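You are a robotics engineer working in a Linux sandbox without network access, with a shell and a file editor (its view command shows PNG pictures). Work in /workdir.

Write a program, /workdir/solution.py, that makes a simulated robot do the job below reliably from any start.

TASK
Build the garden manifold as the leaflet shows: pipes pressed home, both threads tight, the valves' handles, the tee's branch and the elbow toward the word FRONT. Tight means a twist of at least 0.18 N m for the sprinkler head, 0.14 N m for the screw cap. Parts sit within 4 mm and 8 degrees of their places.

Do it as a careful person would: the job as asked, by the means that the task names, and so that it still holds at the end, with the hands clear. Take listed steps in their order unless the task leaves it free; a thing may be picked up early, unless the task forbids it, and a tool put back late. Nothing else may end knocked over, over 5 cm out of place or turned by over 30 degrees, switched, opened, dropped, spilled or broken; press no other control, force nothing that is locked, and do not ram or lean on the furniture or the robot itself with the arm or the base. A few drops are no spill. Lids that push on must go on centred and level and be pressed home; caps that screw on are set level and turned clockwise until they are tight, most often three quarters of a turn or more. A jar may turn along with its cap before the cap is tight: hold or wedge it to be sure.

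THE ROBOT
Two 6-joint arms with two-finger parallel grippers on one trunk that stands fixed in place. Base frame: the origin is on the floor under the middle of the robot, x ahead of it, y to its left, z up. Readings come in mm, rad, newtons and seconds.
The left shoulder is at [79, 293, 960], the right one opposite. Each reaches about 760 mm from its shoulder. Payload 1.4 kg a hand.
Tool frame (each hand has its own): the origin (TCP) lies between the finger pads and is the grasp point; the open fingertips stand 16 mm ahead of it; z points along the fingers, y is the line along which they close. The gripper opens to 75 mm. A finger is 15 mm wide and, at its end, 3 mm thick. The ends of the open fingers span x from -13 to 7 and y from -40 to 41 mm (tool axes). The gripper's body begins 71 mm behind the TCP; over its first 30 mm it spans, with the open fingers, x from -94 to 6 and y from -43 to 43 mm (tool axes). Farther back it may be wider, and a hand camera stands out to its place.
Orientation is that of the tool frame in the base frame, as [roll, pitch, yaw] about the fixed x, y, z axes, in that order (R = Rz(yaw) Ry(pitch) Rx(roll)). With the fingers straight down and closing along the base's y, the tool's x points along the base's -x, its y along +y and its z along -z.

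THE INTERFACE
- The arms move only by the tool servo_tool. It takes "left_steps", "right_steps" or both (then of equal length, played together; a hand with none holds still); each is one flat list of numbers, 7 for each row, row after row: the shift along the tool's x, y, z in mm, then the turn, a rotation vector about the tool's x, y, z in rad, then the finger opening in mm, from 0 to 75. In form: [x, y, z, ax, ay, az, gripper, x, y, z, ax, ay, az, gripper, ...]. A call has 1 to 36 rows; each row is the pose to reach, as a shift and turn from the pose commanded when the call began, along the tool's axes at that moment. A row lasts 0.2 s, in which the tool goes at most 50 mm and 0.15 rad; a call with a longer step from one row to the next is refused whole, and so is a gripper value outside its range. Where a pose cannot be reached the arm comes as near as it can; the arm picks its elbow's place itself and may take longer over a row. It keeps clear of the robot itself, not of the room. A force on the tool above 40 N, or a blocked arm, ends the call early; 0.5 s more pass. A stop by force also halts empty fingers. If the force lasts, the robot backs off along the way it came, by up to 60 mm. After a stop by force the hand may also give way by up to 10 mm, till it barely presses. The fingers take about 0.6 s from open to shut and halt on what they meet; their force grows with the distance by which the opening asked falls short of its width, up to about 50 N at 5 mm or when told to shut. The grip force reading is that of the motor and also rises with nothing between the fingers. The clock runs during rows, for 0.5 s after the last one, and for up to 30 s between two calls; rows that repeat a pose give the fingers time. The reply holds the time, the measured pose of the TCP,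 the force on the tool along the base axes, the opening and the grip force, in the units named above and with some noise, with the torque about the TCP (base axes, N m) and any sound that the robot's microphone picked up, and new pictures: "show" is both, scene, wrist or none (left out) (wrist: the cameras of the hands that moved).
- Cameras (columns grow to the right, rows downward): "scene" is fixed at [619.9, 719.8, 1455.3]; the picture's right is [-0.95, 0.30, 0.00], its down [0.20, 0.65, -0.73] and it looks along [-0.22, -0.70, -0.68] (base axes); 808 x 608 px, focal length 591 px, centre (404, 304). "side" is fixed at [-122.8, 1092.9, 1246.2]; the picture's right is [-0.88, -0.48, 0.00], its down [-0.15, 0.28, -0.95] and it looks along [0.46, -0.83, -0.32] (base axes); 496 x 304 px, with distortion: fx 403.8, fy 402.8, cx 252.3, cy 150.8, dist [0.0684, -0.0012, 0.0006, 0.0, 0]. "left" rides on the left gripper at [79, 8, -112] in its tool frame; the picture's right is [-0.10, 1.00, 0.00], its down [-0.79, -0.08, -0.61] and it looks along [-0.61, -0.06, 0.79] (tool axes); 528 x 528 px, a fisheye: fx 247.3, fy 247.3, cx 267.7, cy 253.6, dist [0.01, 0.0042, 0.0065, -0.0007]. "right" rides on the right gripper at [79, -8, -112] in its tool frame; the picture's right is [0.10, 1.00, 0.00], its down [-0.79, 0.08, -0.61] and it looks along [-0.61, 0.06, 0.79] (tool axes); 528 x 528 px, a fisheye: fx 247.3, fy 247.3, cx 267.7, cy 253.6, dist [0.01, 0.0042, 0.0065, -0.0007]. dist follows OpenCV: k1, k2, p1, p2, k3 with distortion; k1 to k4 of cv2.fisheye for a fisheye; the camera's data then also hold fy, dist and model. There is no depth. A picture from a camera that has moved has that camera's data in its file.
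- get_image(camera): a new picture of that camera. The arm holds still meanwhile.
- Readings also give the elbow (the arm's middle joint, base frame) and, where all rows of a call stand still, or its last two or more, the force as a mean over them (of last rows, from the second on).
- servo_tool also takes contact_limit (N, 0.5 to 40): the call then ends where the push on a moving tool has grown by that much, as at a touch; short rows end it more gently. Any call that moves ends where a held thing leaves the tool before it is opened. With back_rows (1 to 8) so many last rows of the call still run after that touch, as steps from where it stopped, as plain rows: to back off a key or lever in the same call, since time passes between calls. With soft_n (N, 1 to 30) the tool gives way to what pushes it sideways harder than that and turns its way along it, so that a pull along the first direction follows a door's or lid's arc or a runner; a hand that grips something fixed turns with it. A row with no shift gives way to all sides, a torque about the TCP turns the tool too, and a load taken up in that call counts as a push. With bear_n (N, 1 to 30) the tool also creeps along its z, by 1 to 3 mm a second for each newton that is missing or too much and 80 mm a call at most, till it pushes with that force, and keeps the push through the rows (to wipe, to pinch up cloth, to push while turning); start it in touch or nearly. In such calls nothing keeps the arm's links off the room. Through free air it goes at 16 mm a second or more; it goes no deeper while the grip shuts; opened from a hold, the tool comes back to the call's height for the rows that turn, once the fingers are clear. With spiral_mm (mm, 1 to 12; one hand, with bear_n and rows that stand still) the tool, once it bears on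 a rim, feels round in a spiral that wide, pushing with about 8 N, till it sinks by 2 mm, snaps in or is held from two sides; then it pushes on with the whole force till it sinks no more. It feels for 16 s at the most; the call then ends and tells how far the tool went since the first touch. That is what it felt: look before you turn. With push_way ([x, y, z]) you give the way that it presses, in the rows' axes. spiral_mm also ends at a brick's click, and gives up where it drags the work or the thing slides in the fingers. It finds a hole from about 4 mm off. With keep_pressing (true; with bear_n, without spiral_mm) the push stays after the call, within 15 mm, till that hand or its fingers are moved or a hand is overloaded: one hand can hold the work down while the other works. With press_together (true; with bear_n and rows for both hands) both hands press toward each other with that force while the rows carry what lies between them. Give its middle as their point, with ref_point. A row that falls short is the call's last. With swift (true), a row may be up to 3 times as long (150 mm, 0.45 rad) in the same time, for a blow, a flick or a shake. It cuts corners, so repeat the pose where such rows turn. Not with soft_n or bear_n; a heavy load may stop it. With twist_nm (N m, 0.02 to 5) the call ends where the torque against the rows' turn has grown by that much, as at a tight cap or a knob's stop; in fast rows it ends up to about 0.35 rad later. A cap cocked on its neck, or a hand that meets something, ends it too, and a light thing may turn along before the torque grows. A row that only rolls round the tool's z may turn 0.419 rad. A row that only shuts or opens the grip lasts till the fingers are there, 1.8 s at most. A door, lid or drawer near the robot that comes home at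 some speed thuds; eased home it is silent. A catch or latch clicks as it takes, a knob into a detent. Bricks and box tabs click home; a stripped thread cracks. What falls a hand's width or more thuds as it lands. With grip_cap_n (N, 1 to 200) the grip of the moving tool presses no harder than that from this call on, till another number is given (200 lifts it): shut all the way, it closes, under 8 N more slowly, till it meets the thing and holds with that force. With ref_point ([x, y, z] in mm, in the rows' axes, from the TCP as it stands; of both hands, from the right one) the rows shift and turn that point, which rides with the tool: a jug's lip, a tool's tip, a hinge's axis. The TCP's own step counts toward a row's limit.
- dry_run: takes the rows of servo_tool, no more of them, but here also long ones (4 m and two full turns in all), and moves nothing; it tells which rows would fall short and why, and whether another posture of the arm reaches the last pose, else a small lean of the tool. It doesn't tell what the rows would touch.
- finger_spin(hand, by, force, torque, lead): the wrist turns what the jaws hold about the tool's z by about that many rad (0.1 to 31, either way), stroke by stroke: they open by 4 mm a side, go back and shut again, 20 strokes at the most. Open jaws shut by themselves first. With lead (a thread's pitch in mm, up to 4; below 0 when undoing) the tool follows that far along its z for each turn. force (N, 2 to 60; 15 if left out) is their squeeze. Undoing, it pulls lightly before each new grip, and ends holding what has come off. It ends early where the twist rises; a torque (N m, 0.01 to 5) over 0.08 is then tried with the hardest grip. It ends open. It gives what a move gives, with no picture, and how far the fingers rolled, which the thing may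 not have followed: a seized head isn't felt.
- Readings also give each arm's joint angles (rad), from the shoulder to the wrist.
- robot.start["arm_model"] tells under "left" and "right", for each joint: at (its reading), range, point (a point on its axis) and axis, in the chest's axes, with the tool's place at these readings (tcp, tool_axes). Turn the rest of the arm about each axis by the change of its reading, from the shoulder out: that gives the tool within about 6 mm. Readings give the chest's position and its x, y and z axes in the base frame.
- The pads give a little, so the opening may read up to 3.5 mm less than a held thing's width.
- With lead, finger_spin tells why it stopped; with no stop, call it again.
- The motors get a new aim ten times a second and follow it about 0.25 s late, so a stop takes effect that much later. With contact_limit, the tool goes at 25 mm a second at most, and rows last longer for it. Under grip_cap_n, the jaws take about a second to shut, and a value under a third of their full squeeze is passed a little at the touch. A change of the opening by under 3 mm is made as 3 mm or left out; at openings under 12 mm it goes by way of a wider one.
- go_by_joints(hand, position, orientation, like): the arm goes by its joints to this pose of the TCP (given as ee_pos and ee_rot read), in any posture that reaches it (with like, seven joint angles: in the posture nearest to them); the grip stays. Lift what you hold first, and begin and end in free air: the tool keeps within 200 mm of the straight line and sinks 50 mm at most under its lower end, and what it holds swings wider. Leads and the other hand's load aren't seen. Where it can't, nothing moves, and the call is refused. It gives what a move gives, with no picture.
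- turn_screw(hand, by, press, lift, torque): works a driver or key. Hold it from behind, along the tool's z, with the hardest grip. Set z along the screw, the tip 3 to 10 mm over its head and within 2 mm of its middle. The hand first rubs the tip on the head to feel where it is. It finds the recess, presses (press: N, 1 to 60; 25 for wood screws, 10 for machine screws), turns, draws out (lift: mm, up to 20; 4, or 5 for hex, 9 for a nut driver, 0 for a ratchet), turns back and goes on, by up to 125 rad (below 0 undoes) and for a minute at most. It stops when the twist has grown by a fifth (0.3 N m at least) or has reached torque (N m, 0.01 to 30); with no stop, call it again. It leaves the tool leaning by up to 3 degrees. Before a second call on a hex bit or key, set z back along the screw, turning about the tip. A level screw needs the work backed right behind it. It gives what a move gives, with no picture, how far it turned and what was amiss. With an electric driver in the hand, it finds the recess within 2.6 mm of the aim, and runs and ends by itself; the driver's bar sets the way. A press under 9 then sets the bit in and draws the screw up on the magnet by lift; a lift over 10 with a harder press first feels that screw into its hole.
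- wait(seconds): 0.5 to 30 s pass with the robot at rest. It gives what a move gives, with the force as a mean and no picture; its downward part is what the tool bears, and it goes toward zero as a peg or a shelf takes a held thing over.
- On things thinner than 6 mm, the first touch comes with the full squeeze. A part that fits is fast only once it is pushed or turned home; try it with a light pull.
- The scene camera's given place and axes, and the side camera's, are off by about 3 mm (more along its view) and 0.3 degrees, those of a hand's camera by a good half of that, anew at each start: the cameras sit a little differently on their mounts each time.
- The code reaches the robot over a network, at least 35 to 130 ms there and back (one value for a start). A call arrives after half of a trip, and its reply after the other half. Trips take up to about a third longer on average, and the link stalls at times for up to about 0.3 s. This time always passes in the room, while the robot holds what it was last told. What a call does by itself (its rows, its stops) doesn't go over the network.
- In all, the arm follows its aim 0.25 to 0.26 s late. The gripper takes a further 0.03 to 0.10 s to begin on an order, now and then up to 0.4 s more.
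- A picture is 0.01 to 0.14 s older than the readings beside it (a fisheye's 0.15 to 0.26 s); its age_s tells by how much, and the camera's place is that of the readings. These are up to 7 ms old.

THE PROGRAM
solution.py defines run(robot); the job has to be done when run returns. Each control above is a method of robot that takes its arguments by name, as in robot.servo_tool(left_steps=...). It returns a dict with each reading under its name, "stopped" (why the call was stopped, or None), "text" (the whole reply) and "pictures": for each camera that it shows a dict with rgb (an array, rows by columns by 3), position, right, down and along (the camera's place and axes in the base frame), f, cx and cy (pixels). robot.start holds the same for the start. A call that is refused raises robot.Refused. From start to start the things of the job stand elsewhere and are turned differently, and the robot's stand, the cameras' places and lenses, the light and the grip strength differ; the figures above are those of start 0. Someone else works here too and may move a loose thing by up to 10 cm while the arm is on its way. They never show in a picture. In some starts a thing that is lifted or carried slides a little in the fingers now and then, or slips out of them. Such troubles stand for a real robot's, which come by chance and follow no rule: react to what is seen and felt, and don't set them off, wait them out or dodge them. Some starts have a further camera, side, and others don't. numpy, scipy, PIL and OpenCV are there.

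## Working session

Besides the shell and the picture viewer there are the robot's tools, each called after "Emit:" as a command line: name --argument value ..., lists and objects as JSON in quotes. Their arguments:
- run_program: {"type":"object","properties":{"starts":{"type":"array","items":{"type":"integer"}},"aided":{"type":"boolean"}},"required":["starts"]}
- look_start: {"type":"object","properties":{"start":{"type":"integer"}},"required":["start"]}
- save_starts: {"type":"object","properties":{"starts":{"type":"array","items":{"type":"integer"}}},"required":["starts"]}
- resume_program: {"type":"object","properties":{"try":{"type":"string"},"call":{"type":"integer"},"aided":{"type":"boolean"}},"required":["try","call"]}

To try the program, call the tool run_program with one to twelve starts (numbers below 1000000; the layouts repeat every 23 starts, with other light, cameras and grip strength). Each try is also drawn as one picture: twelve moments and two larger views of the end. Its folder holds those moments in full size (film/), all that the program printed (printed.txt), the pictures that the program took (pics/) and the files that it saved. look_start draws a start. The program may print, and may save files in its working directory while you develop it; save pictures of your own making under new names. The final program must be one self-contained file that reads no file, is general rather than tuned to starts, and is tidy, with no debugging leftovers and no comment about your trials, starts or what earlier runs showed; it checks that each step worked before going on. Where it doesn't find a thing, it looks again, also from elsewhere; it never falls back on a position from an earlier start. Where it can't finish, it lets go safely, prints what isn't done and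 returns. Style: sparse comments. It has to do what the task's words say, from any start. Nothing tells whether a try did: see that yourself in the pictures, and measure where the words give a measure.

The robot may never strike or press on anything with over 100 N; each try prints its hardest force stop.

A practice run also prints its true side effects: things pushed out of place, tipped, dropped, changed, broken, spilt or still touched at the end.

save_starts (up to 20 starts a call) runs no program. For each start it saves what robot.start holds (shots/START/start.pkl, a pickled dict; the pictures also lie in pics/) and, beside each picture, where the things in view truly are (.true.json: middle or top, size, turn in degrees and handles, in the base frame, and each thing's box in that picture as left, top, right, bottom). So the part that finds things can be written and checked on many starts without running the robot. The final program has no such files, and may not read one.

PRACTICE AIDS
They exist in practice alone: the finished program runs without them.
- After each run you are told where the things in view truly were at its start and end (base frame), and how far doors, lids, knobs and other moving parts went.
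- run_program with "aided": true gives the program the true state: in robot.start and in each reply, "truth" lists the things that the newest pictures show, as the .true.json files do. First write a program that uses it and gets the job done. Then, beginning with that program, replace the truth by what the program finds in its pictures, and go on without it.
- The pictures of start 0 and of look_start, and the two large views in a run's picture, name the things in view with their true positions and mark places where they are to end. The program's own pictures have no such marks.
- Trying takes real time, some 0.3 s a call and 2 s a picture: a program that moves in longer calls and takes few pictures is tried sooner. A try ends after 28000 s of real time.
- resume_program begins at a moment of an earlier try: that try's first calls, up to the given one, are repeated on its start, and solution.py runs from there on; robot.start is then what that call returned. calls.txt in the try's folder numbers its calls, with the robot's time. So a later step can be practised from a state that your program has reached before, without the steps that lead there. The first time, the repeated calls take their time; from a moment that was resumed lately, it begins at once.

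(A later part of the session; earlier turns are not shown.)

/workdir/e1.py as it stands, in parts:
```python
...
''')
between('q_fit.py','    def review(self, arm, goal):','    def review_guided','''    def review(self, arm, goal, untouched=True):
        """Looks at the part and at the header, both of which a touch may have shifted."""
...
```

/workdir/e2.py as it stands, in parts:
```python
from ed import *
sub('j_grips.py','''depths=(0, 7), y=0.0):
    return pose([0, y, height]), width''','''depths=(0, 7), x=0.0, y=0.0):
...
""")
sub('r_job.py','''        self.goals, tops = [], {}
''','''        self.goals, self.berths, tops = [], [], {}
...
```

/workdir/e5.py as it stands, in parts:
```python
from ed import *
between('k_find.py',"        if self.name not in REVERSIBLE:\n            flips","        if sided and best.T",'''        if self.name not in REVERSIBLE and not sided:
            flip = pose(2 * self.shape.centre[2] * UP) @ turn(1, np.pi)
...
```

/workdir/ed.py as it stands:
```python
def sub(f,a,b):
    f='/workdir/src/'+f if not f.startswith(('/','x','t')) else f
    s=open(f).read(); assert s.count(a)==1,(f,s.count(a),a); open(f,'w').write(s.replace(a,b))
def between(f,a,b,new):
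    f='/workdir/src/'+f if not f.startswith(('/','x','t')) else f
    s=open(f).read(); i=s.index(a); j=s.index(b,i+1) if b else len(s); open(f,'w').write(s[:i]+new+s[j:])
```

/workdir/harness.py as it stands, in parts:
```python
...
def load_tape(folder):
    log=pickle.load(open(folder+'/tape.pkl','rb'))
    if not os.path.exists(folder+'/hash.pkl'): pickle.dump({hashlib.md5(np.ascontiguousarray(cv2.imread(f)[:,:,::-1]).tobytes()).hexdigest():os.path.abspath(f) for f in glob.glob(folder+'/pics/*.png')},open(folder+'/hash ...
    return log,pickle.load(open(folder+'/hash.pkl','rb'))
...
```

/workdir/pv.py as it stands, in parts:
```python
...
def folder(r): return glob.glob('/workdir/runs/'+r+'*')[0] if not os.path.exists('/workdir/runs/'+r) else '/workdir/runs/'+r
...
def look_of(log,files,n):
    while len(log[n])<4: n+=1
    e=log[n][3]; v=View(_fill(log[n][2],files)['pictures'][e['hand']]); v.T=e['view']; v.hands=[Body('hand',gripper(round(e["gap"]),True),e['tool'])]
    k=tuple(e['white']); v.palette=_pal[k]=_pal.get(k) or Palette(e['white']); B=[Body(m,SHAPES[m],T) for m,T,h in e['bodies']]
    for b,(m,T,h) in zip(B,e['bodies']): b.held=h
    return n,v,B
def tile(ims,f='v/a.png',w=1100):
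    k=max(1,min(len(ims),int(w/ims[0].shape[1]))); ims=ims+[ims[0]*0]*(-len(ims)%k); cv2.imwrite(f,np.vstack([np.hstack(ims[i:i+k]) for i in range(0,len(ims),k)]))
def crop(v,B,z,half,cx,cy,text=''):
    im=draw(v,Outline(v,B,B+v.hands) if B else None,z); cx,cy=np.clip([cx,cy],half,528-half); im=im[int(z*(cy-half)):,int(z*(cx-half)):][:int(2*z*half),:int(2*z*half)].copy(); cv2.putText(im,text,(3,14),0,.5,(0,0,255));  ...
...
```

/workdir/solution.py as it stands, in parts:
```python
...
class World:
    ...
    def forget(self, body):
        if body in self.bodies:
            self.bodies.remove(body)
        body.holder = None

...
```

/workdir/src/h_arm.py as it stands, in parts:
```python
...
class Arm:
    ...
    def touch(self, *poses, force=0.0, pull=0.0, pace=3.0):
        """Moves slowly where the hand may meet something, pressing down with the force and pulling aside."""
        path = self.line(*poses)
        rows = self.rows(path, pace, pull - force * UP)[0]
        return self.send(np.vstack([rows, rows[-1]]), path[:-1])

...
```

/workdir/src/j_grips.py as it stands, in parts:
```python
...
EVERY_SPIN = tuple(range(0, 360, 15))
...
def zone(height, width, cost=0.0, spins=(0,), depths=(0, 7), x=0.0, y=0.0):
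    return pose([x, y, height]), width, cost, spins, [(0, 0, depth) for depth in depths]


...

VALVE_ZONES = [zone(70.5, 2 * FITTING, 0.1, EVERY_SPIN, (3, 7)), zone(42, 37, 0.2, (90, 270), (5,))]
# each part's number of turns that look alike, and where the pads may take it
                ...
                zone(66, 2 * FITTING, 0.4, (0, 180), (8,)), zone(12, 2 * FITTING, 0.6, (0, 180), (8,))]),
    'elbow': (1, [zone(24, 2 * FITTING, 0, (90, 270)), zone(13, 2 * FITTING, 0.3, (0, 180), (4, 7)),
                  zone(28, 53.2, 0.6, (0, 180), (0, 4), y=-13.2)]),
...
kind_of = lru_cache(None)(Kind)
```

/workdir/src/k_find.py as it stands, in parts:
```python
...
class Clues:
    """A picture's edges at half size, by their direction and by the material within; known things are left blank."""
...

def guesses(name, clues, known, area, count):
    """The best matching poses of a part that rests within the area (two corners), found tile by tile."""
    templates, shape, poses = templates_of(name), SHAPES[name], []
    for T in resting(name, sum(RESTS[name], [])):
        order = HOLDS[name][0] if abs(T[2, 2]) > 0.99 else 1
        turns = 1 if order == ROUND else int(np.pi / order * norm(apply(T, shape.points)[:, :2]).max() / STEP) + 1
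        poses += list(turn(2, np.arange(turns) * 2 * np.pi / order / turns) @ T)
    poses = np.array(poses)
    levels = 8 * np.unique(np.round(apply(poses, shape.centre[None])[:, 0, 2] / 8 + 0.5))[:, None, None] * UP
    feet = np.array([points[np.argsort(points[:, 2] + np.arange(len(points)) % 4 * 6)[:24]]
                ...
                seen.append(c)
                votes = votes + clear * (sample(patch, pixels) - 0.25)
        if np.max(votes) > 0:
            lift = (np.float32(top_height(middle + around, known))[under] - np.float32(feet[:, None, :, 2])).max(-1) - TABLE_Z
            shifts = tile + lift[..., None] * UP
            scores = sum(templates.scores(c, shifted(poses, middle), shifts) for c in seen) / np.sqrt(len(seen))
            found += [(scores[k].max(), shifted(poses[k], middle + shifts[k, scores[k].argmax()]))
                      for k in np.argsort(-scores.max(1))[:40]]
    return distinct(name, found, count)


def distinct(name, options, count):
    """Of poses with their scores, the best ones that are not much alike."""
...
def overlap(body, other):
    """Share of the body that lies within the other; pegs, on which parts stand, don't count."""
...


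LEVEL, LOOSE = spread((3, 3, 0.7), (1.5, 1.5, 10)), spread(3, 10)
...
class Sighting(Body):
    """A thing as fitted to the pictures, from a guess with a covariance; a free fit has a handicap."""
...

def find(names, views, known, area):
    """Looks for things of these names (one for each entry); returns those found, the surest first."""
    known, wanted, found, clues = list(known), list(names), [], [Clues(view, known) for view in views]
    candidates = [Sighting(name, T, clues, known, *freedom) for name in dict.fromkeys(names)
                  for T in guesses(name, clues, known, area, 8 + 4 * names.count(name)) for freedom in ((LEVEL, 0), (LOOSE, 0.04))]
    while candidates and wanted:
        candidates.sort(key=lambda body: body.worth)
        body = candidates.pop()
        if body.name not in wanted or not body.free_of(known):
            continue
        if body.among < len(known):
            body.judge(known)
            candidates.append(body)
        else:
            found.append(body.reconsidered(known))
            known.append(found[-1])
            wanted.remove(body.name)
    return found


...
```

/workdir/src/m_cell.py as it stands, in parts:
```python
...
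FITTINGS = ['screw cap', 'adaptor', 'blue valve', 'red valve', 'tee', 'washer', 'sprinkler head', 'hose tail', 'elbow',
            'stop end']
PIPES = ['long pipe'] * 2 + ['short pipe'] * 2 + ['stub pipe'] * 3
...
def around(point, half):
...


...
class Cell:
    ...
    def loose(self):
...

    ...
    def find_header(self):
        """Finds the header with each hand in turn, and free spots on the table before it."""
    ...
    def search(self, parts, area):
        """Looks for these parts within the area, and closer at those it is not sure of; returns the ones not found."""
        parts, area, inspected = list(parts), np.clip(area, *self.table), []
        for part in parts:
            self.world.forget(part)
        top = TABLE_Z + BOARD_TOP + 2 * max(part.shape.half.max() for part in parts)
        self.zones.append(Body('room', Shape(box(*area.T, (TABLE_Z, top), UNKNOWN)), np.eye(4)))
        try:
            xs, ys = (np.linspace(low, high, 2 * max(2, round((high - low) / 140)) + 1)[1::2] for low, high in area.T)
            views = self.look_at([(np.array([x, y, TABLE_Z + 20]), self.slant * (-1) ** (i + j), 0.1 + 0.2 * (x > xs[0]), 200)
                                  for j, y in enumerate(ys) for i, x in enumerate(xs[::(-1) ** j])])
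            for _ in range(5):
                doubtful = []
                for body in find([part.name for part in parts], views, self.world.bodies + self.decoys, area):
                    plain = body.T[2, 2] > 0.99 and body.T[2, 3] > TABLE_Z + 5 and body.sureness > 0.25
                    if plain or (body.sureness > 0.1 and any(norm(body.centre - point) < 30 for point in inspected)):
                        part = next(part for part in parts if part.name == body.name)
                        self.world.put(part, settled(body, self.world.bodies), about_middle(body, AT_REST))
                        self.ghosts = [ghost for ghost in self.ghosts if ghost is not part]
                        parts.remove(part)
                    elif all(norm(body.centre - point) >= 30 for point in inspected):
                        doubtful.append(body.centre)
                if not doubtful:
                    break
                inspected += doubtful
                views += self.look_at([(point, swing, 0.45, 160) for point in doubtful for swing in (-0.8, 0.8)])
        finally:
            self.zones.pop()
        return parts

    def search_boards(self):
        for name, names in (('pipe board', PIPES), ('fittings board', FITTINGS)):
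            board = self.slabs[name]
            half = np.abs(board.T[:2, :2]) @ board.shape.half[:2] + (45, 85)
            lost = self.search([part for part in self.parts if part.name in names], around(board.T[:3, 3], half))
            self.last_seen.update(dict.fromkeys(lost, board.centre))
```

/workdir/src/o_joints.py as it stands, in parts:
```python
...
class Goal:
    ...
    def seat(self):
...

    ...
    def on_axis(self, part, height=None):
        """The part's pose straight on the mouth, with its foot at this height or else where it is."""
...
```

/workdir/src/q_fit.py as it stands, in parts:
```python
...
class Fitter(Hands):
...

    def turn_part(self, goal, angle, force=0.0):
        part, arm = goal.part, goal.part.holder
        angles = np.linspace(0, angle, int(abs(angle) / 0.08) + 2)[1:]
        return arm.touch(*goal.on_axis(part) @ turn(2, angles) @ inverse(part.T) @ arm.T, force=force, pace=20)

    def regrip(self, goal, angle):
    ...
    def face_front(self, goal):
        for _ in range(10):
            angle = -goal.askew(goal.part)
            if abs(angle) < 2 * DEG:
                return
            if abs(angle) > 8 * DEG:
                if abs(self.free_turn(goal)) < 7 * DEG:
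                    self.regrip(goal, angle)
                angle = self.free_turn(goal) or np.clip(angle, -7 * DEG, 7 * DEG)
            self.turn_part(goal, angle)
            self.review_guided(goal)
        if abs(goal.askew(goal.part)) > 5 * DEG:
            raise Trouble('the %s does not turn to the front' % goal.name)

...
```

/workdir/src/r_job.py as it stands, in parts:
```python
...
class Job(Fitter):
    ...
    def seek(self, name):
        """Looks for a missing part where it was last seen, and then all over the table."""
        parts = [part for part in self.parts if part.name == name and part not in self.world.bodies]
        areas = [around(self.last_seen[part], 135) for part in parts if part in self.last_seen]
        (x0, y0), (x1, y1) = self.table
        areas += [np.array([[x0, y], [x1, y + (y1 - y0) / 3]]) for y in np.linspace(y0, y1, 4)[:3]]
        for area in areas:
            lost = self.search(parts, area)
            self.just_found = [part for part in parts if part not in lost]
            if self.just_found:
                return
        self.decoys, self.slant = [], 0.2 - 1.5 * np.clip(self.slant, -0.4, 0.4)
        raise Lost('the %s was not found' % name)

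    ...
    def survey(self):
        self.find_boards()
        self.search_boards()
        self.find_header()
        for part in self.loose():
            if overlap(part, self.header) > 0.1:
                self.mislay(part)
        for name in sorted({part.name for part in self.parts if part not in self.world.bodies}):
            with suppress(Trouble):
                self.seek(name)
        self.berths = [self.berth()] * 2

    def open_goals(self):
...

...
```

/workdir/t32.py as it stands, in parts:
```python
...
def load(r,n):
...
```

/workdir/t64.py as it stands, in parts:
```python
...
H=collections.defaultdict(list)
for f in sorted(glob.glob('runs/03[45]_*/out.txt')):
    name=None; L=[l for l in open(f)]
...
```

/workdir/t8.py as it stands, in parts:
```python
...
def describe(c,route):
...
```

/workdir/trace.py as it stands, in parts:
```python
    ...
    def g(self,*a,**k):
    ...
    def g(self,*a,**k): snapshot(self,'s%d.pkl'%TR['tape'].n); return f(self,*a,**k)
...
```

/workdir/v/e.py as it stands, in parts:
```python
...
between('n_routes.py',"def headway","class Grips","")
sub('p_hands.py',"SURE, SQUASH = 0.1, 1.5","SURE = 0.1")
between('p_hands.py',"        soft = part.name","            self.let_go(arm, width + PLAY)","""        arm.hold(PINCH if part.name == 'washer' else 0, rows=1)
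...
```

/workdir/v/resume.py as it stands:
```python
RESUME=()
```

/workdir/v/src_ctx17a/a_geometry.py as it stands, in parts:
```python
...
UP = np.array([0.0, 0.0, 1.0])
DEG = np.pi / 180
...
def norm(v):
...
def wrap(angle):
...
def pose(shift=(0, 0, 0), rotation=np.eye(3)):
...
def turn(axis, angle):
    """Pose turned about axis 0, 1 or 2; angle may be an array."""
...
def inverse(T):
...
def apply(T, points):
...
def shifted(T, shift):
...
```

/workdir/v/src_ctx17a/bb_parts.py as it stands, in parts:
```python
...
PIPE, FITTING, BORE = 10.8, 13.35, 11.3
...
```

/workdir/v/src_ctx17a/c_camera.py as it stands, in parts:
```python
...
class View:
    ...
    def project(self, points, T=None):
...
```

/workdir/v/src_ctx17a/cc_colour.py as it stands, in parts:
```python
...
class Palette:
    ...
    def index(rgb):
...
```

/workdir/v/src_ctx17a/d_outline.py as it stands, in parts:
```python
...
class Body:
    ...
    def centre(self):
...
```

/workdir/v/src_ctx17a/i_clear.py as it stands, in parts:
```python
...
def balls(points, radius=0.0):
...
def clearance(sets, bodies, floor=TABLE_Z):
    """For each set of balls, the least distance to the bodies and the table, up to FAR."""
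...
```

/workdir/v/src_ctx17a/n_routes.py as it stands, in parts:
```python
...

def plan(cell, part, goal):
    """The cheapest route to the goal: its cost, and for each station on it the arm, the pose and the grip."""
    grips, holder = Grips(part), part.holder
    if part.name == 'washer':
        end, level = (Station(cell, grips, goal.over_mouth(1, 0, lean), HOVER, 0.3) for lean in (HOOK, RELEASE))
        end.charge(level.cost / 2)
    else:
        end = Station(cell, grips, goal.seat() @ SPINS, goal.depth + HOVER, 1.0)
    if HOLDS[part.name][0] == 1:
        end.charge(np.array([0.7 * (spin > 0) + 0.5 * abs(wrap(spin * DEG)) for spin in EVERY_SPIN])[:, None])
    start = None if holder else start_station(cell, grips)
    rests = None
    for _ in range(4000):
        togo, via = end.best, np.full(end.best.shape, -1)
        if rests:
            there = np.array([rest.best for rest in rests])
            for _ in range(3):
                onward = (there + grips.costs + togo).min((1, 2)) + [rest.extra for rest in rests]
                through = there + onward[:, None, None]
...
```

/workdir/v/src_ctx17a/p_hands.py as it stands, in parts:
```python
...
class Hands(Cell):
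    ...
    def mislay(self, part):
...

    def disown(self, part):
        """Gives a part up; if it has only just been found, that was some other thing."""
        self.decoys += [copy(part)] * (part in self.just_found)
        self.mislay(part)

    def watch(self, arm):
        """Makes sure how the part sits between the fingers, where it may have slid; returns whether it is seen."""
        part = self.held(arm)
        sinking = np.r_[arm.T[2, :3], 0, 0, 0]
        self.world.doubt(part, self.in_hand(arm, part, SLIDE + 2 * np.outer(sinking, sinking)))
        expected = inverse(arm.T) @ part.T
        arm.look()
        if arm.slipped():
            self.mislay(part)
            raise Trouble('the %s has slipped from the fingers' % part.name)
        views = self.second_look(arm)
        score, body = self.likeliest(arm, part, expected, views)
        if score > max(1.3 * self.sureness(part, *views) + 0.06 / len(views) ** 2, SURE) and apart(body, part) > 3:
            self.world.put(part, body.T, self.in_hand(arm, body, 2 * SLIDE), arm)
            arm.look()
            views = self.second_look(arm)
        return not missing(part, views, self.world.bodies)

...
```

```bash
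cd /workdir; awk '/>install.*== elbow/{f=1} f' runs/035_start200/out.txt | grep -E "install|fitted|turn_part|regrip|>grab|TROUBLE|set_down" | cut -c1-170 | head -70
```

```text
>install #1014 t=2230 == elbow
 >grab #1014 t=2230 elbow R at(491 -393 744) axis(0.4 -0.9 -0.0) tilt6 reach448 grip(-4 -13 27) cost0.6 play16
 >set_down #1023 t=2257 elbow R at(388 -110 733) axis(0.5 -0.9 0.0) tilt7 reach367 grip(-5 -13 26) cost0.5 play16
    1024r travel<set_down g52.5 F(2 0 -1) Tz0.04
    1025r watch<set_down g52.5 F(2 0 -1) Tz0.00 hand(-0.0 0.4 4.8) s65 T(0.6 1.2 -1.2) t89 y-28.0
    1026r _go2<set_down g52.5 F(-0 1 1) Tz0.00 hand(0.0 0.3 4.8) s66 T(1.2 1.4 -1.2) t89 y-2.0
    1027r touch<set_down g52.5 F(0 -1 4) Tz0.00
    1028r let_go<set_down g68.5 F(-1 -2 6) Tz0.00
 >grab #1029 t=2269 elbow R at(391 -112 734) axis(0.5 -0.9 -0.0) tilt23 reach380 grip(-6 0 16) cost1.6 play16
  >regrip #1053 t=2330 
   fitted elbow True sure 32 miss (-0.3 0.0 -23.3) askew 60.0  T(-2.8 0.3 0.3) t1 y-31.0 |  T(0.9 1.7 1.8) t0 y-92.0
   >grab #1057 t=2335 elbow R at(565 9 919) axis(0.0 -0.0 1.0) tilt44 reach587 grip(-0 -5 29) cost0.7 play16
    1067r touch<turn_part g26.2 F(-2 -2 -1) Tz-0.02 miss(-0.2 0.0 -23.0) lean1.2 askew0.1
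   fitted elbow True sure 31 miss (-0.3 0.1 -23.1) askew 1.8  T(-2.8 0.9 -0.0) t2 y-90.0 |  T(1.1 1.8 1.8) t0 y-92.0
>install #1071 t=2368 == stop end
 >grab #1071 t=2368 stop end R at(565 -463 729) axis(-0.0 0.0 1.0) tilt38 reach525 grip(-4 0 21) cost0.4 play16
   fitted stop end True sure 55 miss (-0.3 0.0 -22.6) askew 0.0  T(-2.0 1.1 0.0) t0 y125.0 |  T(1.3 1.2 1.9) t0 y-92.0
   fitted sprinkler head True sure 45 miss (-0.2 -0.0 -10.9) askew 0.0  T(-1.2 -0.2 2.2) t0 y-5.0 |  T(1.1 1.0 2.0) t0 y-92.0
   fitted hose tail True sure 53 miss (-0.3 0.0 -23.7) askew 0.0  T(-1.9 0.2 1.3) t0 y13.0 |  T(1.2 1.2 1.9) t0 y-92.0
   fitted blue valve True sure 42 miss (-0.3 0.0 -22.3) askew 1.8  T(-1.9 0.2 1.8) t0 y-90.0 |  T(1.2 1.2 1.9) t0 y-92.0
   fitted elbow True sure 33 miss (-0.3 -0.0 -23.3) askew 1.4  T(-2.2 0.5 0.2) t2 y-90.0 |  T(1.4 1.8 1.8) t0 y-92.0
   fitted red valve True sure 46 miss (-0.3 -0.0 -23.5) askew -23.0  T(-2.1 1.6 1.9) t0 y-114.0 |  T(1.4 1.8 1.8) t0 y-92.0
   fitted stop end True sure 56 miss (-0.4 -0.0 -23.0) askew 0.0  T(-2.0 0.9 0.2) t0 y125.0 |  T(1.4 1.6 1.8) t0 y-92.0
   fitted tee True sure 58 miss (-0.4 -0.0 -22.5) askew 3.1  T(-1.3 0.8 1.2) t0 y-88.0 |  T(1.4 1.6 1.8) t0 y-92.0
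   fitted screw cap True sure 51 miss (-0.2 0.0 -10.9) askew 0.0  T(0.3 1.7 0.8) t0 y127.0 |  T(1.1 1.7 1.9) t0 y-92.0
>install #1124 t=2515 == red valve
  >regrip #1124 t=2515 
   >grab #1124 t=2515 red valve L at(564 8 825) axis(0.0 -0.0 1.0) tilt82 reach577 grip(-0 -5 43) cost1.6 play16
    1133l touch<turn_part g35.8 F(0 1 0) Tz-0.01 miss(-0.9 0.3 -23.9) lean1.1 askew-0.6
   fitted red valve True sure 35 miss (-0.3 -0.0 -23.6) askew -1.0  T(-1.4 1.3 2.2) t0 y-92.0 |  T(1.4 1.9 2.0) t0 y-92.0
   fitted sprinkler head True sure 43 miss (-0.1 0.0 -11.0) askew 0.0  T(-1.2 0.2 2.0) t0 y-5.0 |  T(0.9 1.1 2.0) t0 y-92.0
   fitted hose tail True sure 56 miss (-0.3 0.0 -23.7) askew 0.0  T(-2.1 0.2 1.4) t0 y13.0 |  T(1.1 1.3 2.0) t0 y-92.0
   fitted blue valve True sure 40 miss (-0.3 0.0 -22.5) askew 1.8  T(-2.0 0.2 2.1) t0 y-90.0 |  T(1.1 1.3 2.0) t0 y-92.0
   fitted elbow True sure 41 miss (-0.3 -0.0 -23.3) askew 23.3  T(-1.8 0.1 0.3) t2 y-68.0 |  T(1.2 1.7 1.9) t0 y-92.0
   fitted red valve True sure 43 miss (-0.3 -0.0 -24.0) askew -0.6  T(-1.6 1.2 2.6) t0 y-92.0 |  T(1.2 1.7 1.9) t0 y-92.0
   fitted stop end True sure 59 miss (-0.3 -0.1 -23.0) askew 0.0  T(-1.8 -0.2 0.3) t0 y125.0 |  T(1.4 1.6 1.9) t0 y-92.0
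   fitted tee True sure 59 miss (-0.3 -0.1 -22.7) askew 3.5  T(-0.8 0.7 1.4) t0 y-88.0 |  T(1.4 1.6 1.9) t0 y-92.0
   fitted screw cap True sure 50 miss (-0.2 -0.0 -11.2) askew 0.0  T(0.6 1.6 0.9) t0 y127.0 |  T(1.3 1.7 1.9) t0 y-92.0
>install #1148 t=2620 == elbow
  >regrip #1148 t=2620 
   >grab #1148 t=2620 elbow R at(565 9 918) axis(0.0 -0.0 1.0) tilt44 reach591 grip(0 0 24) cost0.6 play16
    1158r touch<turn_part g25.9 F(-3 -2 -1) Tz0.06 miss(0.3 0.2 -22.8) lean0.7 askew0.2
   fitted elbow True sure 33 miss (-0.3 0.0 -23.6) askew 2.8  T(-1.5 1.2 0.5) t2 y-89.0 |  T(1.2 1.5 1.8) t0 y-92.0
   fitted sprinkler head True sure 47 miss (-0.2 -0.0 -10.9) askew 0.0  T(-0.8 0.7 1.9) t0 y-5.0 |  T(1.6 1.8 1.8) t0 y-92.0
   fitted hose tail True sure 55 miss (-0.3 0.0 -23.7) askew 0.0  T(-2.1 0.3 1.2) t0 y13.0 |  T(1.4 1.3 1.8) t0 y-92.0
   fitted blue valve True sure 46 miss (-0.3 0.0 -22.6) askew 1.9  T(-1.9 0.2 2.0) t0 y-90.0 |  T(1.4 1.3 1.8) t0 y-92.0
   fitted elbow True sure 38 miss (-0.3 -0.1 -23.7) askew 2.6  T(-1.3 1.2 0.4) t2 y-89.0 |  T(1.6 2.0 1.7) t0 y-92.0
   fitted red valve True sure 45 miss (-0.3 -0.1 -23.8) askew -21.2  T(-1.9 1.7 2.2) t0 y-113.0 |  T(1.6 2.0 1.7) t0 y-92.0
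   fitted stop end True sure 54 miss (-0.3 -0.1 -23.0) askew 0.0  T(-1.8 0.2 0.1) t0 y125.0 |  T(1.1 1.8 1.7) t0 y-92.0
   fitted tee True sure 58 miss (-0.3 -0.1 -22.8) askew 3.4  T(-1.2 0.7 1.1) t0 y-88.0 |  T(1.1 1.8 1.7) t0 y-92.0
   fitted screw cap True sure 50 miss (-0.2 -0.0 -11.2) askew 0.0  T(0.5 1.5 0.7) t0 y127.0 |  T(1.1 1.6 1.7) t0 y-92.0
>install #1174 t=2714 == red valve
  >regrip #1174 t=2714 
   >grab #1174 t=2714 red valve L at(564 8 825) axis(0.0 -0.0 1.0) tilt82 reach577 grip(-0 -5 43) cost1.5 play16
    1184l touch<turn_part g35.8 F(-1 0 -1) Tz-0.03 miss(-1.0 -0.1 -24.0) lean1.0 askew-0.4
   fitted red valve True sure 34 miss (-0.3 -0.1 -23.5) askew -0.8  T(-1.1 1.1 2.0) t0 y-92.0 |  T(1.7 1.8 1.8) t0 y-92.0
   fitted sprinkler head True sure 41 miss (-0.1 0.0 -11.0) askew 0.0  T(-1.4 0.2 2.0) t0 y-5.0 |  T(1.2 1.3 1.9) t0 y-92.0
   fitted hose tail True sure 56 miss (-0.3 -0.0 -23.7) askew 0.0  T(-2.3 0.3 1.3) t0 y13.0 |  T(1.2 1.3 1.8) t0 y-92.0
   fitted blue valve True sure 38 miss (-0.3 -0.0 -22.7) askew 2.0  T(-2.2 0.2 2.1) t0 y-90.0 |  T(1.2 1.3 1.8) t0 y-92.0
   fitted elbow True sure 43 miss (-0.3 -0.1 -23.8) askew 23.4  T(-1.3 1.6 0.3) t2 y-68.0 |  T(1.3 1.9 1.8) t0 y-92.0
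   fitted red valve True sure 46 miss (-0.3 -0.1 -23.6) askew -0.5  T(-1.4 1.3 2.1) t0 y-92.0 |  T(1.3 1.9 1.8) t0 y-92.0
   fitted stop end True sure 54 miss (-0.3 -0.0 -23.2) askew 0.0  T(-1.8 -0.2 0.4) t0 y125.0 |  T(1.1 1.5 1.8) t0 y-92.0
   fitted tee True sure 60 miss (-0.3 -0.0 -22.7) askew 3.7  T(-0.9 0.6 1.2) t0 y-88.0 |  T(1.1 1.5 1.8) t0 y-92.0
   fitted screw cap True sure 50 miss (-0.2 -0.0 -11.3) askew 0.0  T(0.3 1.5 0.7) t0 y127.0 |  T(0.9 1.6 1.7) t0 y-92.0
>install #1199 t=2818 == elbow
  >regrip #1199 t=2818 
   >grab #1199 t=2818 elbow R at(565 9 919) axis(0.0 0.0 1.0) tilt44 reach591 grip(0 0 24) cost0.6 play16
    1209r touch<turn_part g25.9 F(0 0 -0) Tz0.07 miss(0.5 -0.1 -22.8) lean0.8 askew0.1
   fitted elbow True sure 36 miss (-0.3 -0.0 -23.8) askew 1.4  T(-1.4 1.7 0.3) t2 y-90.0 |  T(1.1 1.6 1.6) t0 y-92.0
   fitted sprinkler head True sure 46 miss (-0.2 -0.0 -10.9) askew 0.0  T(-1.1 0.5 1.9) t0 y-5.0 |  T(1.3 1.6 1.7) t0 y-92.0
```

```bash
cd /workdir; cat t8.py | head -20; cat > t74.py <<'EOF'
from t32 import *
import re,t32
src=open('src/n_routes.py').read(); src=src[src.index('def plan('):]
for d in sorted(glob.glob('runs/03[45]_*'))[int(sys.argv[1])::2]:
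    m=re.search(r'>install #(\d+) t=\d+ == elbow',open(d+'/out.txt').read())
    if not m: continue
    c=load(d[5:],m[1]); g=c.open_goals()[0]; p=[p for p in c.parts if p.name=='elbow'][0]
    if p not in c.world.bodies: continue
    print(d[5:],int(d[-3:])%23,g.seat()[:2,3].round(),p.T[:3,2].round(1))
    for pen in ('0.7','50'):
        G=dict(globals()); exec(src.replace('0.7 * (spin > 0)',pen+' * (spin > 0)'),G); t=time.time()
        cost,route=G['plan'](c,p,g); print('    ',pen,'%.1f'%cost,len(route),route and EVERY_SPIN[route[-1][1][1]],describe(c,route)[-150:],'%.0fs'%(time.time()-t),flush=True)
        if route and route[-1][1][1]==0: break
EOF
(timeout 560 python t74.py 0 > v/a.txt &  timeout 560 python t74.py 1 > v/b.txt; wait); cat v/a.txt v/b.txt
```

```text
from t2 import *
class FakeRobot:
    def __init__(s,st): s.start=st
def make(s):
    st=pickle.load(open(f'shots/{s%23}/start.pkl','rb')); c=Cell(FakeRobot(st)); B=truth_bodies([l['truth'] for l in L[s]]); known=[b for b in B if b.name in SLABS]
    for b in known: c.world.put(c.slabs[b.name],b.T,spread(1,1))
    left,right=c.slabs['pipe board'].T[:3,3],c.slabs['fittings board'].T[:3,3]; c.zones=surroundings(left,right)
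    c.table=np.array([[(left[0]+right[0])/2-168,right[1]-185],[(left[0]+right[0])/2+160,left[1]+190]])
    c.spots=[np.array([x,y,TABLE_Z]) for x in c.table[0,0]+np.array([45,85,130]) for y in range(-140,211,70)]
    f=f'v/found{s}.pkl'
    if not os.path.exists(f):
        F=[]
        for side in (0,1):
            p=c.slabs[['pipe board','fittings board'][side]].T[:2,3]; F+=find(FIT if side else PIP,views(s,[side,2+side,4+side,6+side]),known,(p-[190,190],p+[190,220]))
        pickle.dump([(b.name,b.T,b.sureness) for b in F],open(f,'wb'))
    for n,T,su in pickle.load(open(f,'rb')):
        p=next(p for p in c.parts if p.name==n and p not in c.world.bodies); u=min([u for u in B if u.name==n],key=lambda u:norm(u.T[:3,3]-T[:3,3]))
        if n=='washer' or n in('adaptor','stop end') and (norm(u.centre-apply(T,u.shape.centre))>5 or abs(u.T[2,2]-T[2,2])>.3): T=u.T
        c.world.put(p,T,spread(1,1))
    return c
034_start162 1 [498.  64.] [-0. -0.  1.]
     0.7 2.8 2 15 R47 R43@565y15 2s
     50 8.5 4 0 R44 R45_ L37_ L52@484 2s
034_start166 5 [408. -60.] [-0. -0.  1.]
     0.7 1.9 2 0 R14 R15@436 0s
034_start172 11 [574.   5.] [-0.  0.  1.]
     0.7 2.5 2 0 R46 R44@593 0s
034_start177 16 [571.  11.] [ 0.9  0.4 -0. ]
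     0.7 8.5 4 345 R20_ R22_ R37_ R52@587y345 5s
     50 57.8 4 345 R20_ R22_ R37_ R52@587y345 5s
034_start181 20 [498.  11.] [-0. -0.  1.]
     0.7 1.4 2 0 R37 R36@537 0s
035_start184 0 [554.  48.] [-0. -0.  1.]
     0.7 3.4 2 30 R46 R44@599y30 0s
     50 52.7 2 30 R46 R44@599y30 1s
035_start191 7 [443. 121.] [-0. -0.  1.]
     0.7 2.6 2 0 R46 R44@569 0s
035_start193 9 [503. -39.] [-0. -0.  1.]
     0.7 1.2 2 0 R32 R29@514 0s
035_start197 13 [521. 105.] [-0. -0.  1.]
     0.7 3.4 2 30 R45 R43@609y30 0s
     50 52.7 2 30 R45 R43@609y30 1s
035_start200 16 [565.   9.] [ 0.4 -0.9 -0. ]
     0.7 8.9 4 60 R6_ R7_ R30_ R59@579y60 4s
     50 58.2 4 60 R6_ R7_ R30_ R59@579y60 4s
035_start203 19 [454. -91.] [-0. -0.  1.]
     0.7 0.8 2 0 R25 R21@446 0s
034_start164 3 [517.   8.] [-0.2 -0.2  1. ]
     0.7 2.7 2 15 R50_ R36@547y15 1s
     50 52.0 2 15 R50_ R36@547y15 0s
034_start167 6 [419. -46.] [-0. -0.  1.]
     0.7 0.8 2 0 R24 R21@440 0s
034_start173 12 [453. -46.] [-0.  0.  1.]
     0.7 0.9 2 0 R24 R21@468 0s
034_start179 18 [542.  18.] [-0. -0.  1.]
     0.7 1.9 2 0 R46 R44@577 0s
034_start183 22 [506.   5.] [-0. -0.  1.]
     0.7 1.4 2 0 R40 R36@540 0s
035_start188 4 [533.  52.] [-0.  0.  1.]
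     0.7 2.8 2 15 R46 R43@589y15 0s
     50 3.1 2 0 R53 R51@585 0s
035_start192 8 [510. 115.] [-0. -0.  1.]
     0.7 3.5 2 45 R47 R44@607y45 0s
     50 52.8 2 45 R47 R44@607y45 1s
035_start196 12 [452. -46.] [-0. -0.  1.]
     0.7 0.9 2 0 R23 R21@467 0s
035_start199 15 [382.  65.] [-0.  0.  1.]
     0.7 2.6 2 0 R37 R37@499 0s
035_start201 17 [418. -41.] [-0.  0.  1.]
     0.7 0.8 2 0 R16 R14@441 0s
035_start205 21 [451. -44.] [-0. -0.  1.]
     0.7 0.9 2 0 R25 R21@467 0s
```

```bash
cd /workdir; python - <<'EOF'
from ed import *
sub('j_grips.py','''zone(42, 37, 0.2, (90, 270), (5,))]''','''zone(42, 37, 0.2, (90, 270), (5,)),
               zone(42, 37, 0.5, (60, 75, 105, 120, 240, 255, 285, 300), (5,))]''')
sub('j_grips.py',"zone(13, 2 * FITTING, 0.3, (0, 180), (4, 7)),","zone(13, 2 * FITTING, 0.3, EVERY_SPIN, (4, 7)),")
sub('q_fit.py','''    def turn_part(self, goal, angle, force=0.0):
        part, arm = goal.part, goal.part.holder
        angles = np.linspace(0, angle, int(abs(angle) / 0.08) + 2)[1:]
        return arm.touch(*goal.on_axis(part) @ turn(2, angles) @ inverse(part.T) @ arm.T, force=force, pace=20)
''','''    def turn_part(self, goal, angle, force=0.0, lift=0.0):
        part, arm = goal.part, goal.part.holder
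        angles = np.linspace(0, angle, int(abs(angle) / 0.08) + 2)
        poses = goal.on_axis(part) @ turn(2, angles) @ inverse(part.T) @ arm.T
        return arm.touch(*([*shifted(poses, lift * UP), poses[-1]] if lift else poses[1:]), force=force, pace=20)
''')
sub('q_fit.py','''            self.turn_part(goal, angle)
''','''            # resting on its stub, the elbow would take the valve below round with it
            self.turn_part(goal, angle, lift=8 * (goal.name == 'elbow' and abs(angle) > 4 * DEG))
''')
sub('n_routes.py',"[0.7 * (spin > 0) + 0.5 * abs(wrap(spin * DEG)) for spin in EVERY_SPIN])[:, None])","[0.7 * (spin > 0) + 0.5 * abs(wrap(spin * DEG)) for spin in EVERY_SPIN])[:, None]\n                   * (1 + 2 * (part.name == 'elbow')))")
EOF
./mk.sh harness.py v/resume.py trace.py; cat > t75.py <<'EOF'
from t32 import *
for n in ('elbow','red valve'):
    k=kind_of(n); print(n,len(k.grips))
k=kind_of('elbow'); G=k.grips[np.abs(k.grips[:,2,3]-13)<8]
import collections
D=collections.defaultdict(list)
for T in G: D[round(np.degrees(np.arctan2(-T[0,1],T[1,1])))%360].append(round(np.degrees(np.arccos(-T[2,2]))*np.sign(T[:2,2]@[T[1,1],-T[0,1]])))
for s in sorted(D): print(s,sorted(set(D[s])))
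EOF
python t75.py; sed -i "s/for pen in ('0.7','50')/for pen in ('0.7',)/" t74.py; (timeout 560 python t74.py 0 > v/a.txt &  timeout 560 python t74.py 1 > v/b.txt; wait); cat v/a.txt v/b.txt | paste - - | cut -c1-150
```

```text
elbow 1346
red valve 1272
0 [-150, -142, -135, -128, -120, -112, -105, -97, -90, -82, -75, -68, -60, 112, 120, 128, 135, 142, 150]
15 [-150, -142, -135, -128, -120, -112, -105, -97, -90, -82, -75, -68, -60, -52, -45, 120, 128, 135, 142, 150]
30 [-150, -142, -135, -128, -120, -112, -105, -97, -90, -82, -75, -68, -60, -52, -45, -37, 128, 135, 142, 150]
45 [-150, -142, -135, -128, -120, -112, -105, -97, -90, -82, -75, -68, -60, -52, -45, -37, -30, 128, 135, 142, 150]
60 [-150, -142, -135, -128, -120, -112, -105, -97, -90, -82, -75, -68, -60, -52, -45, -37, -30, 135, 142, 150]
75 [-150, -142, -135, -128, -120, -112, -105, -97, -90, -82, -75, -68, -60, -52, -45, -37, -30, -23, -15, 135, 142, 150]
90 [-150, -142, -135, -128, -120, -112, -105, -97, -90, -82, -75, -68, -60, -52, -45, -37, -30, -23, -15, -8, 0, 8, 15, 23, 30, 38, 45, 53, 60, 68, 75, 83, 90, 98, 105, 112, 120, 128, 135, 142, 150]
105 [-150, -142, -135, -128, -120, -112, -105, -97, -90, -82, -75, -68, -60, -52, -45, -37, -30, -23, -15, 135, 142, 150]
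120 [-150, -142, -135, -128, -120, -112, -105, -97, -90, -82, -75, -68, -60, -52, -45, -37, -30, 135, 142, 150]
135 [-150, -142, -135, -128, -120, -112, -105, -97, -90, -82, -75, -68, -60, -52, -45, -37, -30, 128, 135, 142, 150]
150 [-150, -142, -135, -128, -120, -112, -105, -97, -90, -82, -75, -68, -60, -52, -45, -37, 128, 135, 142, 150]
165 [-150, -142, -135, -128, -120, -112, -105, -97, -90, -82, -75, -68, -60, -52, -45, 120, 128, 135, 142, 150]
180 [-150, -142, -135, -128, -120, -112, -105, -97, -90, -82, -75, -68, -60, 112, 120, 128, 135, 142, 150]
195 [-150, -142, -135, -128, -120, -112, -105, -97, -90, -82, -75, -68, 98, 105, 112, 120, 128, 135, 142, 150]
210 [-150, -142, -135, -128, -120, -112, -105, -97, -90, -82, 98, 105, 112, 120, 128, 135, 142, 150]
225 [-150, -142, -135, -128, -120, -112, -105, -97, -90, -82, 90, 98, 105, 112, 120, 128, 135, 142, 150]
240 [-150, -142, -135, -128, -120, -112, -105, -97, -90, -82, 83, 90, 98, 105, 112, 120, 128, 135, 142, 150]
255 [-150, -142, -135, -128, -120, -112, -105, -97, -90, -82, 68, 75, 83, 90, 98, 105, 112, 120, 128, 135, 142, 150]
270 [-150, -142, -135, -128, -120, -112, -105, -97, -90, -82, -75, -68, -60, -52, -45, -37, -30, -23, -15, -8, 0, 8, 15, 23, 30, 38, 45, 53, 60, 68, 75, 83, 90, 98, 105, 112, 120, 128, 135, 142, 150]
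285 [-150, -142, -135, -128, -120, -112, -105, -97, -90, -82, 68, 75, 83, 90, 98, 105, 112, 120, 128, 135, 142, 150]
300 [-150, -142, -135, -128, -120, -112, -105, -97, -90, -82, 83, 90, 98, 105, 112, 120, 128, 135, 142, 150]
315 [-150, -142, -135, -128, -120, -112, -105, -97, -90, -82, 90, 98, 105, 112, 120, 128, 135, 142, 150]
330 [-150, -142, -135, -128, -120, -112, -105, -97, -90, -82, 98, 105, 112, 120, 128, 135, 142, 150]
345 [-150, -142, -135, -128, -120, -112, -105, -97, -90, -82, -75, -68, 98, 105, 112, 120, 128, 135, 142, 150]
034_start162 1 [498.  64.] [-0. -0.  1.]	     0.7 4.5 2 15 R47 R43@565y15 5s
034_start166 5 [408. -60.] [-0. -0.  1.]	     0.7 1.9 2 0 R14 R15@436 0s
034_start172 11 [574.   5.] [-0.  0.  1.]	     0.7 2.5 2 0 R46 R44@593 0s
034_start177 16 [571.  11.] [ 0.9  0.4 -0. ]	     0.7 10.2 4 345 R20_ R22_ R37_ R52@587y345 6s
034_start181 20 [498.  11.] [-0. -0.  1.]	     0.7 1.4 2 0 R37 R36@537 0s
035_start184 0 [554.  48.] [-0. -0.  1.]	     0.7 5.3 2 30 R46 R44@599y30 1s
035_start191 7 [443. 121.] [-0. -0.  1.]	     0.7 2.6 2 0 R46 R44@569 1s
035_start193 9 [503. -39.] [-0. -0.  1.]	     0.7 1.2 2 0 R32 R29@514 0s
035_start197 13 [521. 105.] [-0. -0.  1.]	     0.7 5.3 2 30 R45 R43@609y30 1s
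035_start200 16 [565.   9.] [ 0.4 -0.9 -0. ]	     0.7 11.1 4 15 R28_ R30_ L37_ L52@571y15 6s
035_start203 19 [454. -91.] [-0. -0.  1.]	     0.7 0.8 2 0 R25 R21@446 0s
034_start164 3 [517.   8.] [-0.2 -0.2  1. ]	     0.7 3.3 2 0 R50_ R36@547 5s
034_start167 6 [419. -46.] [-0. -0.  1.]	     0.7 0.8 2 0 R24 R21@440 0s
034_start173 12 [453. -46.] [-0.  0.  1.]	     0.7 0.9 2 0 R24 R21@468 0s
034_start179 18 [542.  18.] [-0. -0.  1.]	     0.7 1.9 2 0 R46 R44@577 0s
034_start183 22 [506.   5.] [-0. -0.  1.]	     0.7 1.4 2 0 R40 R36@540 0s
035_start188 4 [533.  52.] [-0.  0.  1.]	     0.7 3.1 2 0 R53 R51@585 0s
035_start192 8 [510. 115.] [-0. -0.  1.]	     0.7 5.4 2 30 R47 R44@607y30 1s
035_start196 12 [452. -46.] [-0. -0.  1.]	     0.7 0.9 2 0 R23 R21@467 0s
035_start199 15 [382.  65.] [-0.  0.  1.]	     0.7 2.6 2 0 R37 R37@499 0s
035_start201 17 [418. -41.] [-0.  0.  1.]	     0.7 0.8 2 0 R16 R14@441 0s
035_start205 21 [451. -44.] [-0. -0.  1.]	     0.7 0.9 2 0 R25 R21@467 0s
```

```bash
cd /workdir; python - <<'EOF'
from ed import *
sub('j_grips.py',"zone(13, 2 * FITTING, 0.3, EVERY_SPIN, (4, 7)),","zone(13, 2 * FITTING, 0.3, (0, 180), (4, 7)),")
sub('k_find.py',"candidates.sort(key=lambda body: body.worth)","candidates.sort(key=lambda body: body.worth / np.sqrt(len(body.views) or 1))")
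between('m_cell.py','    def search_boards(self):',None,'''    def home_area(self, name):
        """The board that parts of this name are laid out on, and the table next to it."""
        board = self.slabs['pipe board' if name in PIPES else 'fittings board']
        return around(board.T[:3, 3], np.abs(board.T[:2, :2]) @ board.shape.half[:2] + (45, 85))
''')
sub('r_job.py','''        self.search_boards()
        self.find_header()
        for part in self.loose():
            if overlap(part, self.header) > 0.1:
                self.mislay(part)
''','''        for names in (PIPES, FITTINGS):
            self.search([part for part in self.parts if part.name in names], self.home_area(names[0]))
        self.find_header()
        for part in self.loose():
            if overlap(part, self.header) > 0.1:
                self.world.forget(part)
''')
sub('r_job.py','''"""Looks for a missing part where it was last seen, and then all over the table."""''','''"""Looks for a missing part where it was last seen, or else by its board, and then all over the table."""''')
sub('r_job.py',"for part in parts if part in self.last_seen]\n","for part in parts if part in self.last_seen] or [self.home_area(name)]\n")
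between('p_hands.py','    def disown(self, part):','    def watch(','''    def disown(self, part):
        """Gives a part up; if it has only just been found, that was some other thing."""
        if part in self.just_found:
            self.decoys.append(copy(part))
            self.world.forget(part)
        else:
            self.mislay(part)

''')
EOF
grep -n "search_boards" *.py v/*.py src/*.py | grep -v solution.py; ./lg.sh 035_start197 0 9999 "stop |TROUBLE|>seek" | cut -c1-170 | head -60
```

```text
t54.py:9:j=Job(R()); mem('job'); j.find_boards(); mem('boards'); j.search_boards(); mem('search'); print([(p.name[:5],p.centre.round().tolist()) for p in j.loose()]); j.find_header(); mem('header')
>search 18 ['screw cap', 'adaptor', 'blue valve', 'red valve', 'tee', 'washer', 'sprinkler head', 'hose tail', 'elbow', 'stop end'] [[295.0, -489.0], [643.0, -90.0]]
find red v(551 -258)41 blue (551 -203)41 tee(546 -313)42 adapt(421 -95)47 hose (467 -231)19 sprin(375 -259)18 elbow(532 -99)26 washe(375 -203)20 stop (557 -164)8 screw(42
find adapt(420 -95)52 hose (466 -230)28 sprin(374 -258)23 elbow(451 -286)16 washe(374 -203)19 stop (356 -304)11 screw(419 -376)5
find elbow(451 -286)19 stop (355 -305)7 screw(419 -377)8
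searched 227s 43 missing ['screw cap', 'stop end'] adapt(420 -95 743); blue (551 -203 768); red v(551 -258 767); tee(546 -313 768); washe(374 -202 738); sprin(374 -258 75
>seek #45 t=319 
>seek #51 t=346 
>search 51 ['stop end'] [[327.0, -429.0], [597.0, -159.0]]
find stop (352 -270)17
find stop (481 -163)7
find stop (615 -131)20
find stop (615 -131)12
searched 20s 61 missing [] stop (615 -131 739)(0.4 -0.0 0.9)
!!TROUBLE press_home 1559 out of reach of the right arm
>install #1582 t=3160 == stop end
(raised: no way to bring the stop end to its place)
>seek #1591 t=3211 
>search 1591 ['stop end'] [[481.0, -267.0], [751.0, 3.0]]
find stop (639 -120)12
find stop (638 -120)5
searched 10s 1598 missing ['stop end'] 
>search 1598 ['stop end'] [[299.0, -475.0], [627.0, -108.0]]
find stop (631 -122)25
find stop (632 -121)3
searched 10s 1606 missing ['stop end'] 
>search 1606 ['stop end'] [[299.0, -108.0], [627.0, 259.0]]
find stop (431 204)7
find stop (608 75)0
find stop (619 79)17
searched 26s 1616 missing [] stop (619 79 743)(0.6 0.7 -0.4)
(raised: no way to bring the stop end to its place)
>seek #1625 t=3405 
>search 1625 ['stop end'] [[484.0, -56.0], [754.0, 214.0]]
find stop (598 52)29
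find stop (600 -38)35
find stop (598 229)26
find stop (582 224)8
find stop (614 227)16
searched 28s 1633 missing [] stop (614 227 729)(-0.3 -0.0 -1.0)
(raised: no way to bring the stop end to its place)
>seek #1643 t=3525 
>search 1643 ['stop end'] [[479.0, 92.0], [749.0, 362.0]]
find stop (598 202)23
find stop (589 205)28
searched 9s 1648 missing [] stop (589 205 735)
(raised: no way to bring the stop end to its place)
>seek #1657 t=3607 
>search 1657 ['stop end'] [[454.0, 70.0], [724.0, 340.0]]
find stop (604 97)24
find stop (615 300)4
find stop (625 303)-3
searched 41s 1664 missing ['stop end'] 
>search 1664 ['stop end'] [[299.0, -475.0], [627.0, -108.0]]
find stop (631 -122)28
find stop (631 -123)8
searched 10s 1673 missing ['stop end'] 
>search 1673 ['stop end'] [[299.0, -108.0], [627.0, 259.0]]
find stop (431 204)4
find stop (480 105)-6
find stop (481 104)-7
```

```bash
cd /workdir; python - <<'EOF'
from ed import *
sub('k_find.py','''def guesses(name, clues, known, area, count):
    """The best matching poses of a part that rests within the area (two corners), found tile by tile."""''','''def guesses(name, clues, known, area, barred, count):
    """The best matching poses of a part that rests within the area (two corners), but not by the barred zones."""''')
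sub('k_find.py','''    return distinct(name, found, count)
''','''    return distinct(name, [(score, T) for score, T in found if clearance(balls(apply(T, [shape.centre])), barred, 0) > 20], count)
''')
sub('k_find.py',"def find(names, views, known, area):","def find(names, views, known, area, barred):")
sub('k_find.py',"guesses(name, clues, known, area, 8 + 4 * names.count(name)) for freedom in ((LEVEL, 0), (LOOSE, 0.04))]","guesses(name, clues, known, area, barred, 8 + 4 * names.count(name))\n                  for freedom in ((LEVEL, 0), (LOOSE, 0.04))]")
sub('m_cell.py',"self.world.bodies + self.decoys, area):","self.world.bodies + self.decoys, area, self.zones[:-1]):")
EOF
./mk.sh harness.py v/resume.py trace.py; cat > t76.py <<'EOF'
from t32 import *
log,files=load_tape(folder('035_start197')); c=load('035_start197',61)
for rng in ((52,56),(52,62)):
    V=[look_of(log,files,n) for n in range(*rng) if len(log[n])>3]
    known=[b for b in V[-1][2] if b.name!='stop end']; views=[v for _,v,_ in V]
    t=time.time(); b=find(['stop end'],views,known,c.home_area('stop end'),c.zones)[0]; print(b.centre.round(),b.T[2,2].round(2),b.sureness,b.worth,len(b.views),time.time()-t)
T=[t for n in range(19,60) for t in log[n][2].get('truth',[]) if t['name']=='stop end'][0]; print(T)
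r=Sighting('stop end',pose([*T['centre'][:2],T['foot_top_z'][0]]),[Clues(v,known) for v in views],known,LEVEL,0); print(r.centre.round(),r.sureness,r.worth,len(r.views))
ims=[]
for x in (b,r):
    vs=sorted(x.views,key=lambda v:norm(v.eye-x.centre))[:5]; ims+=[crop(v,[x]+known,2.2,50,*v.project(x.centre[None])[0]) for v in vs]; ims+=[ims[0]*0]*(5-len(vs))
tile(ims)
EOF
python t76.py
```

```text
[ 352. -270.  742.] -0.01 0.17528132174306252 71.42700498377867 2 3.486931085586548
[308. -85. 733.] -0.01 0.13073936746366505 70.57168149641547 4 6.532502889633179
{'name': 'stop end', 'centre': [359.0, -307.0, 744.0], 'size': [27.0, 27.0, 30.0], 'yaw': 17.0, 'tilt': 0, 'foot_top_z': [729.0, 758.0]}
[ 356. -304.  745.] 0.025425138020723572 23.671335927452848 5
```

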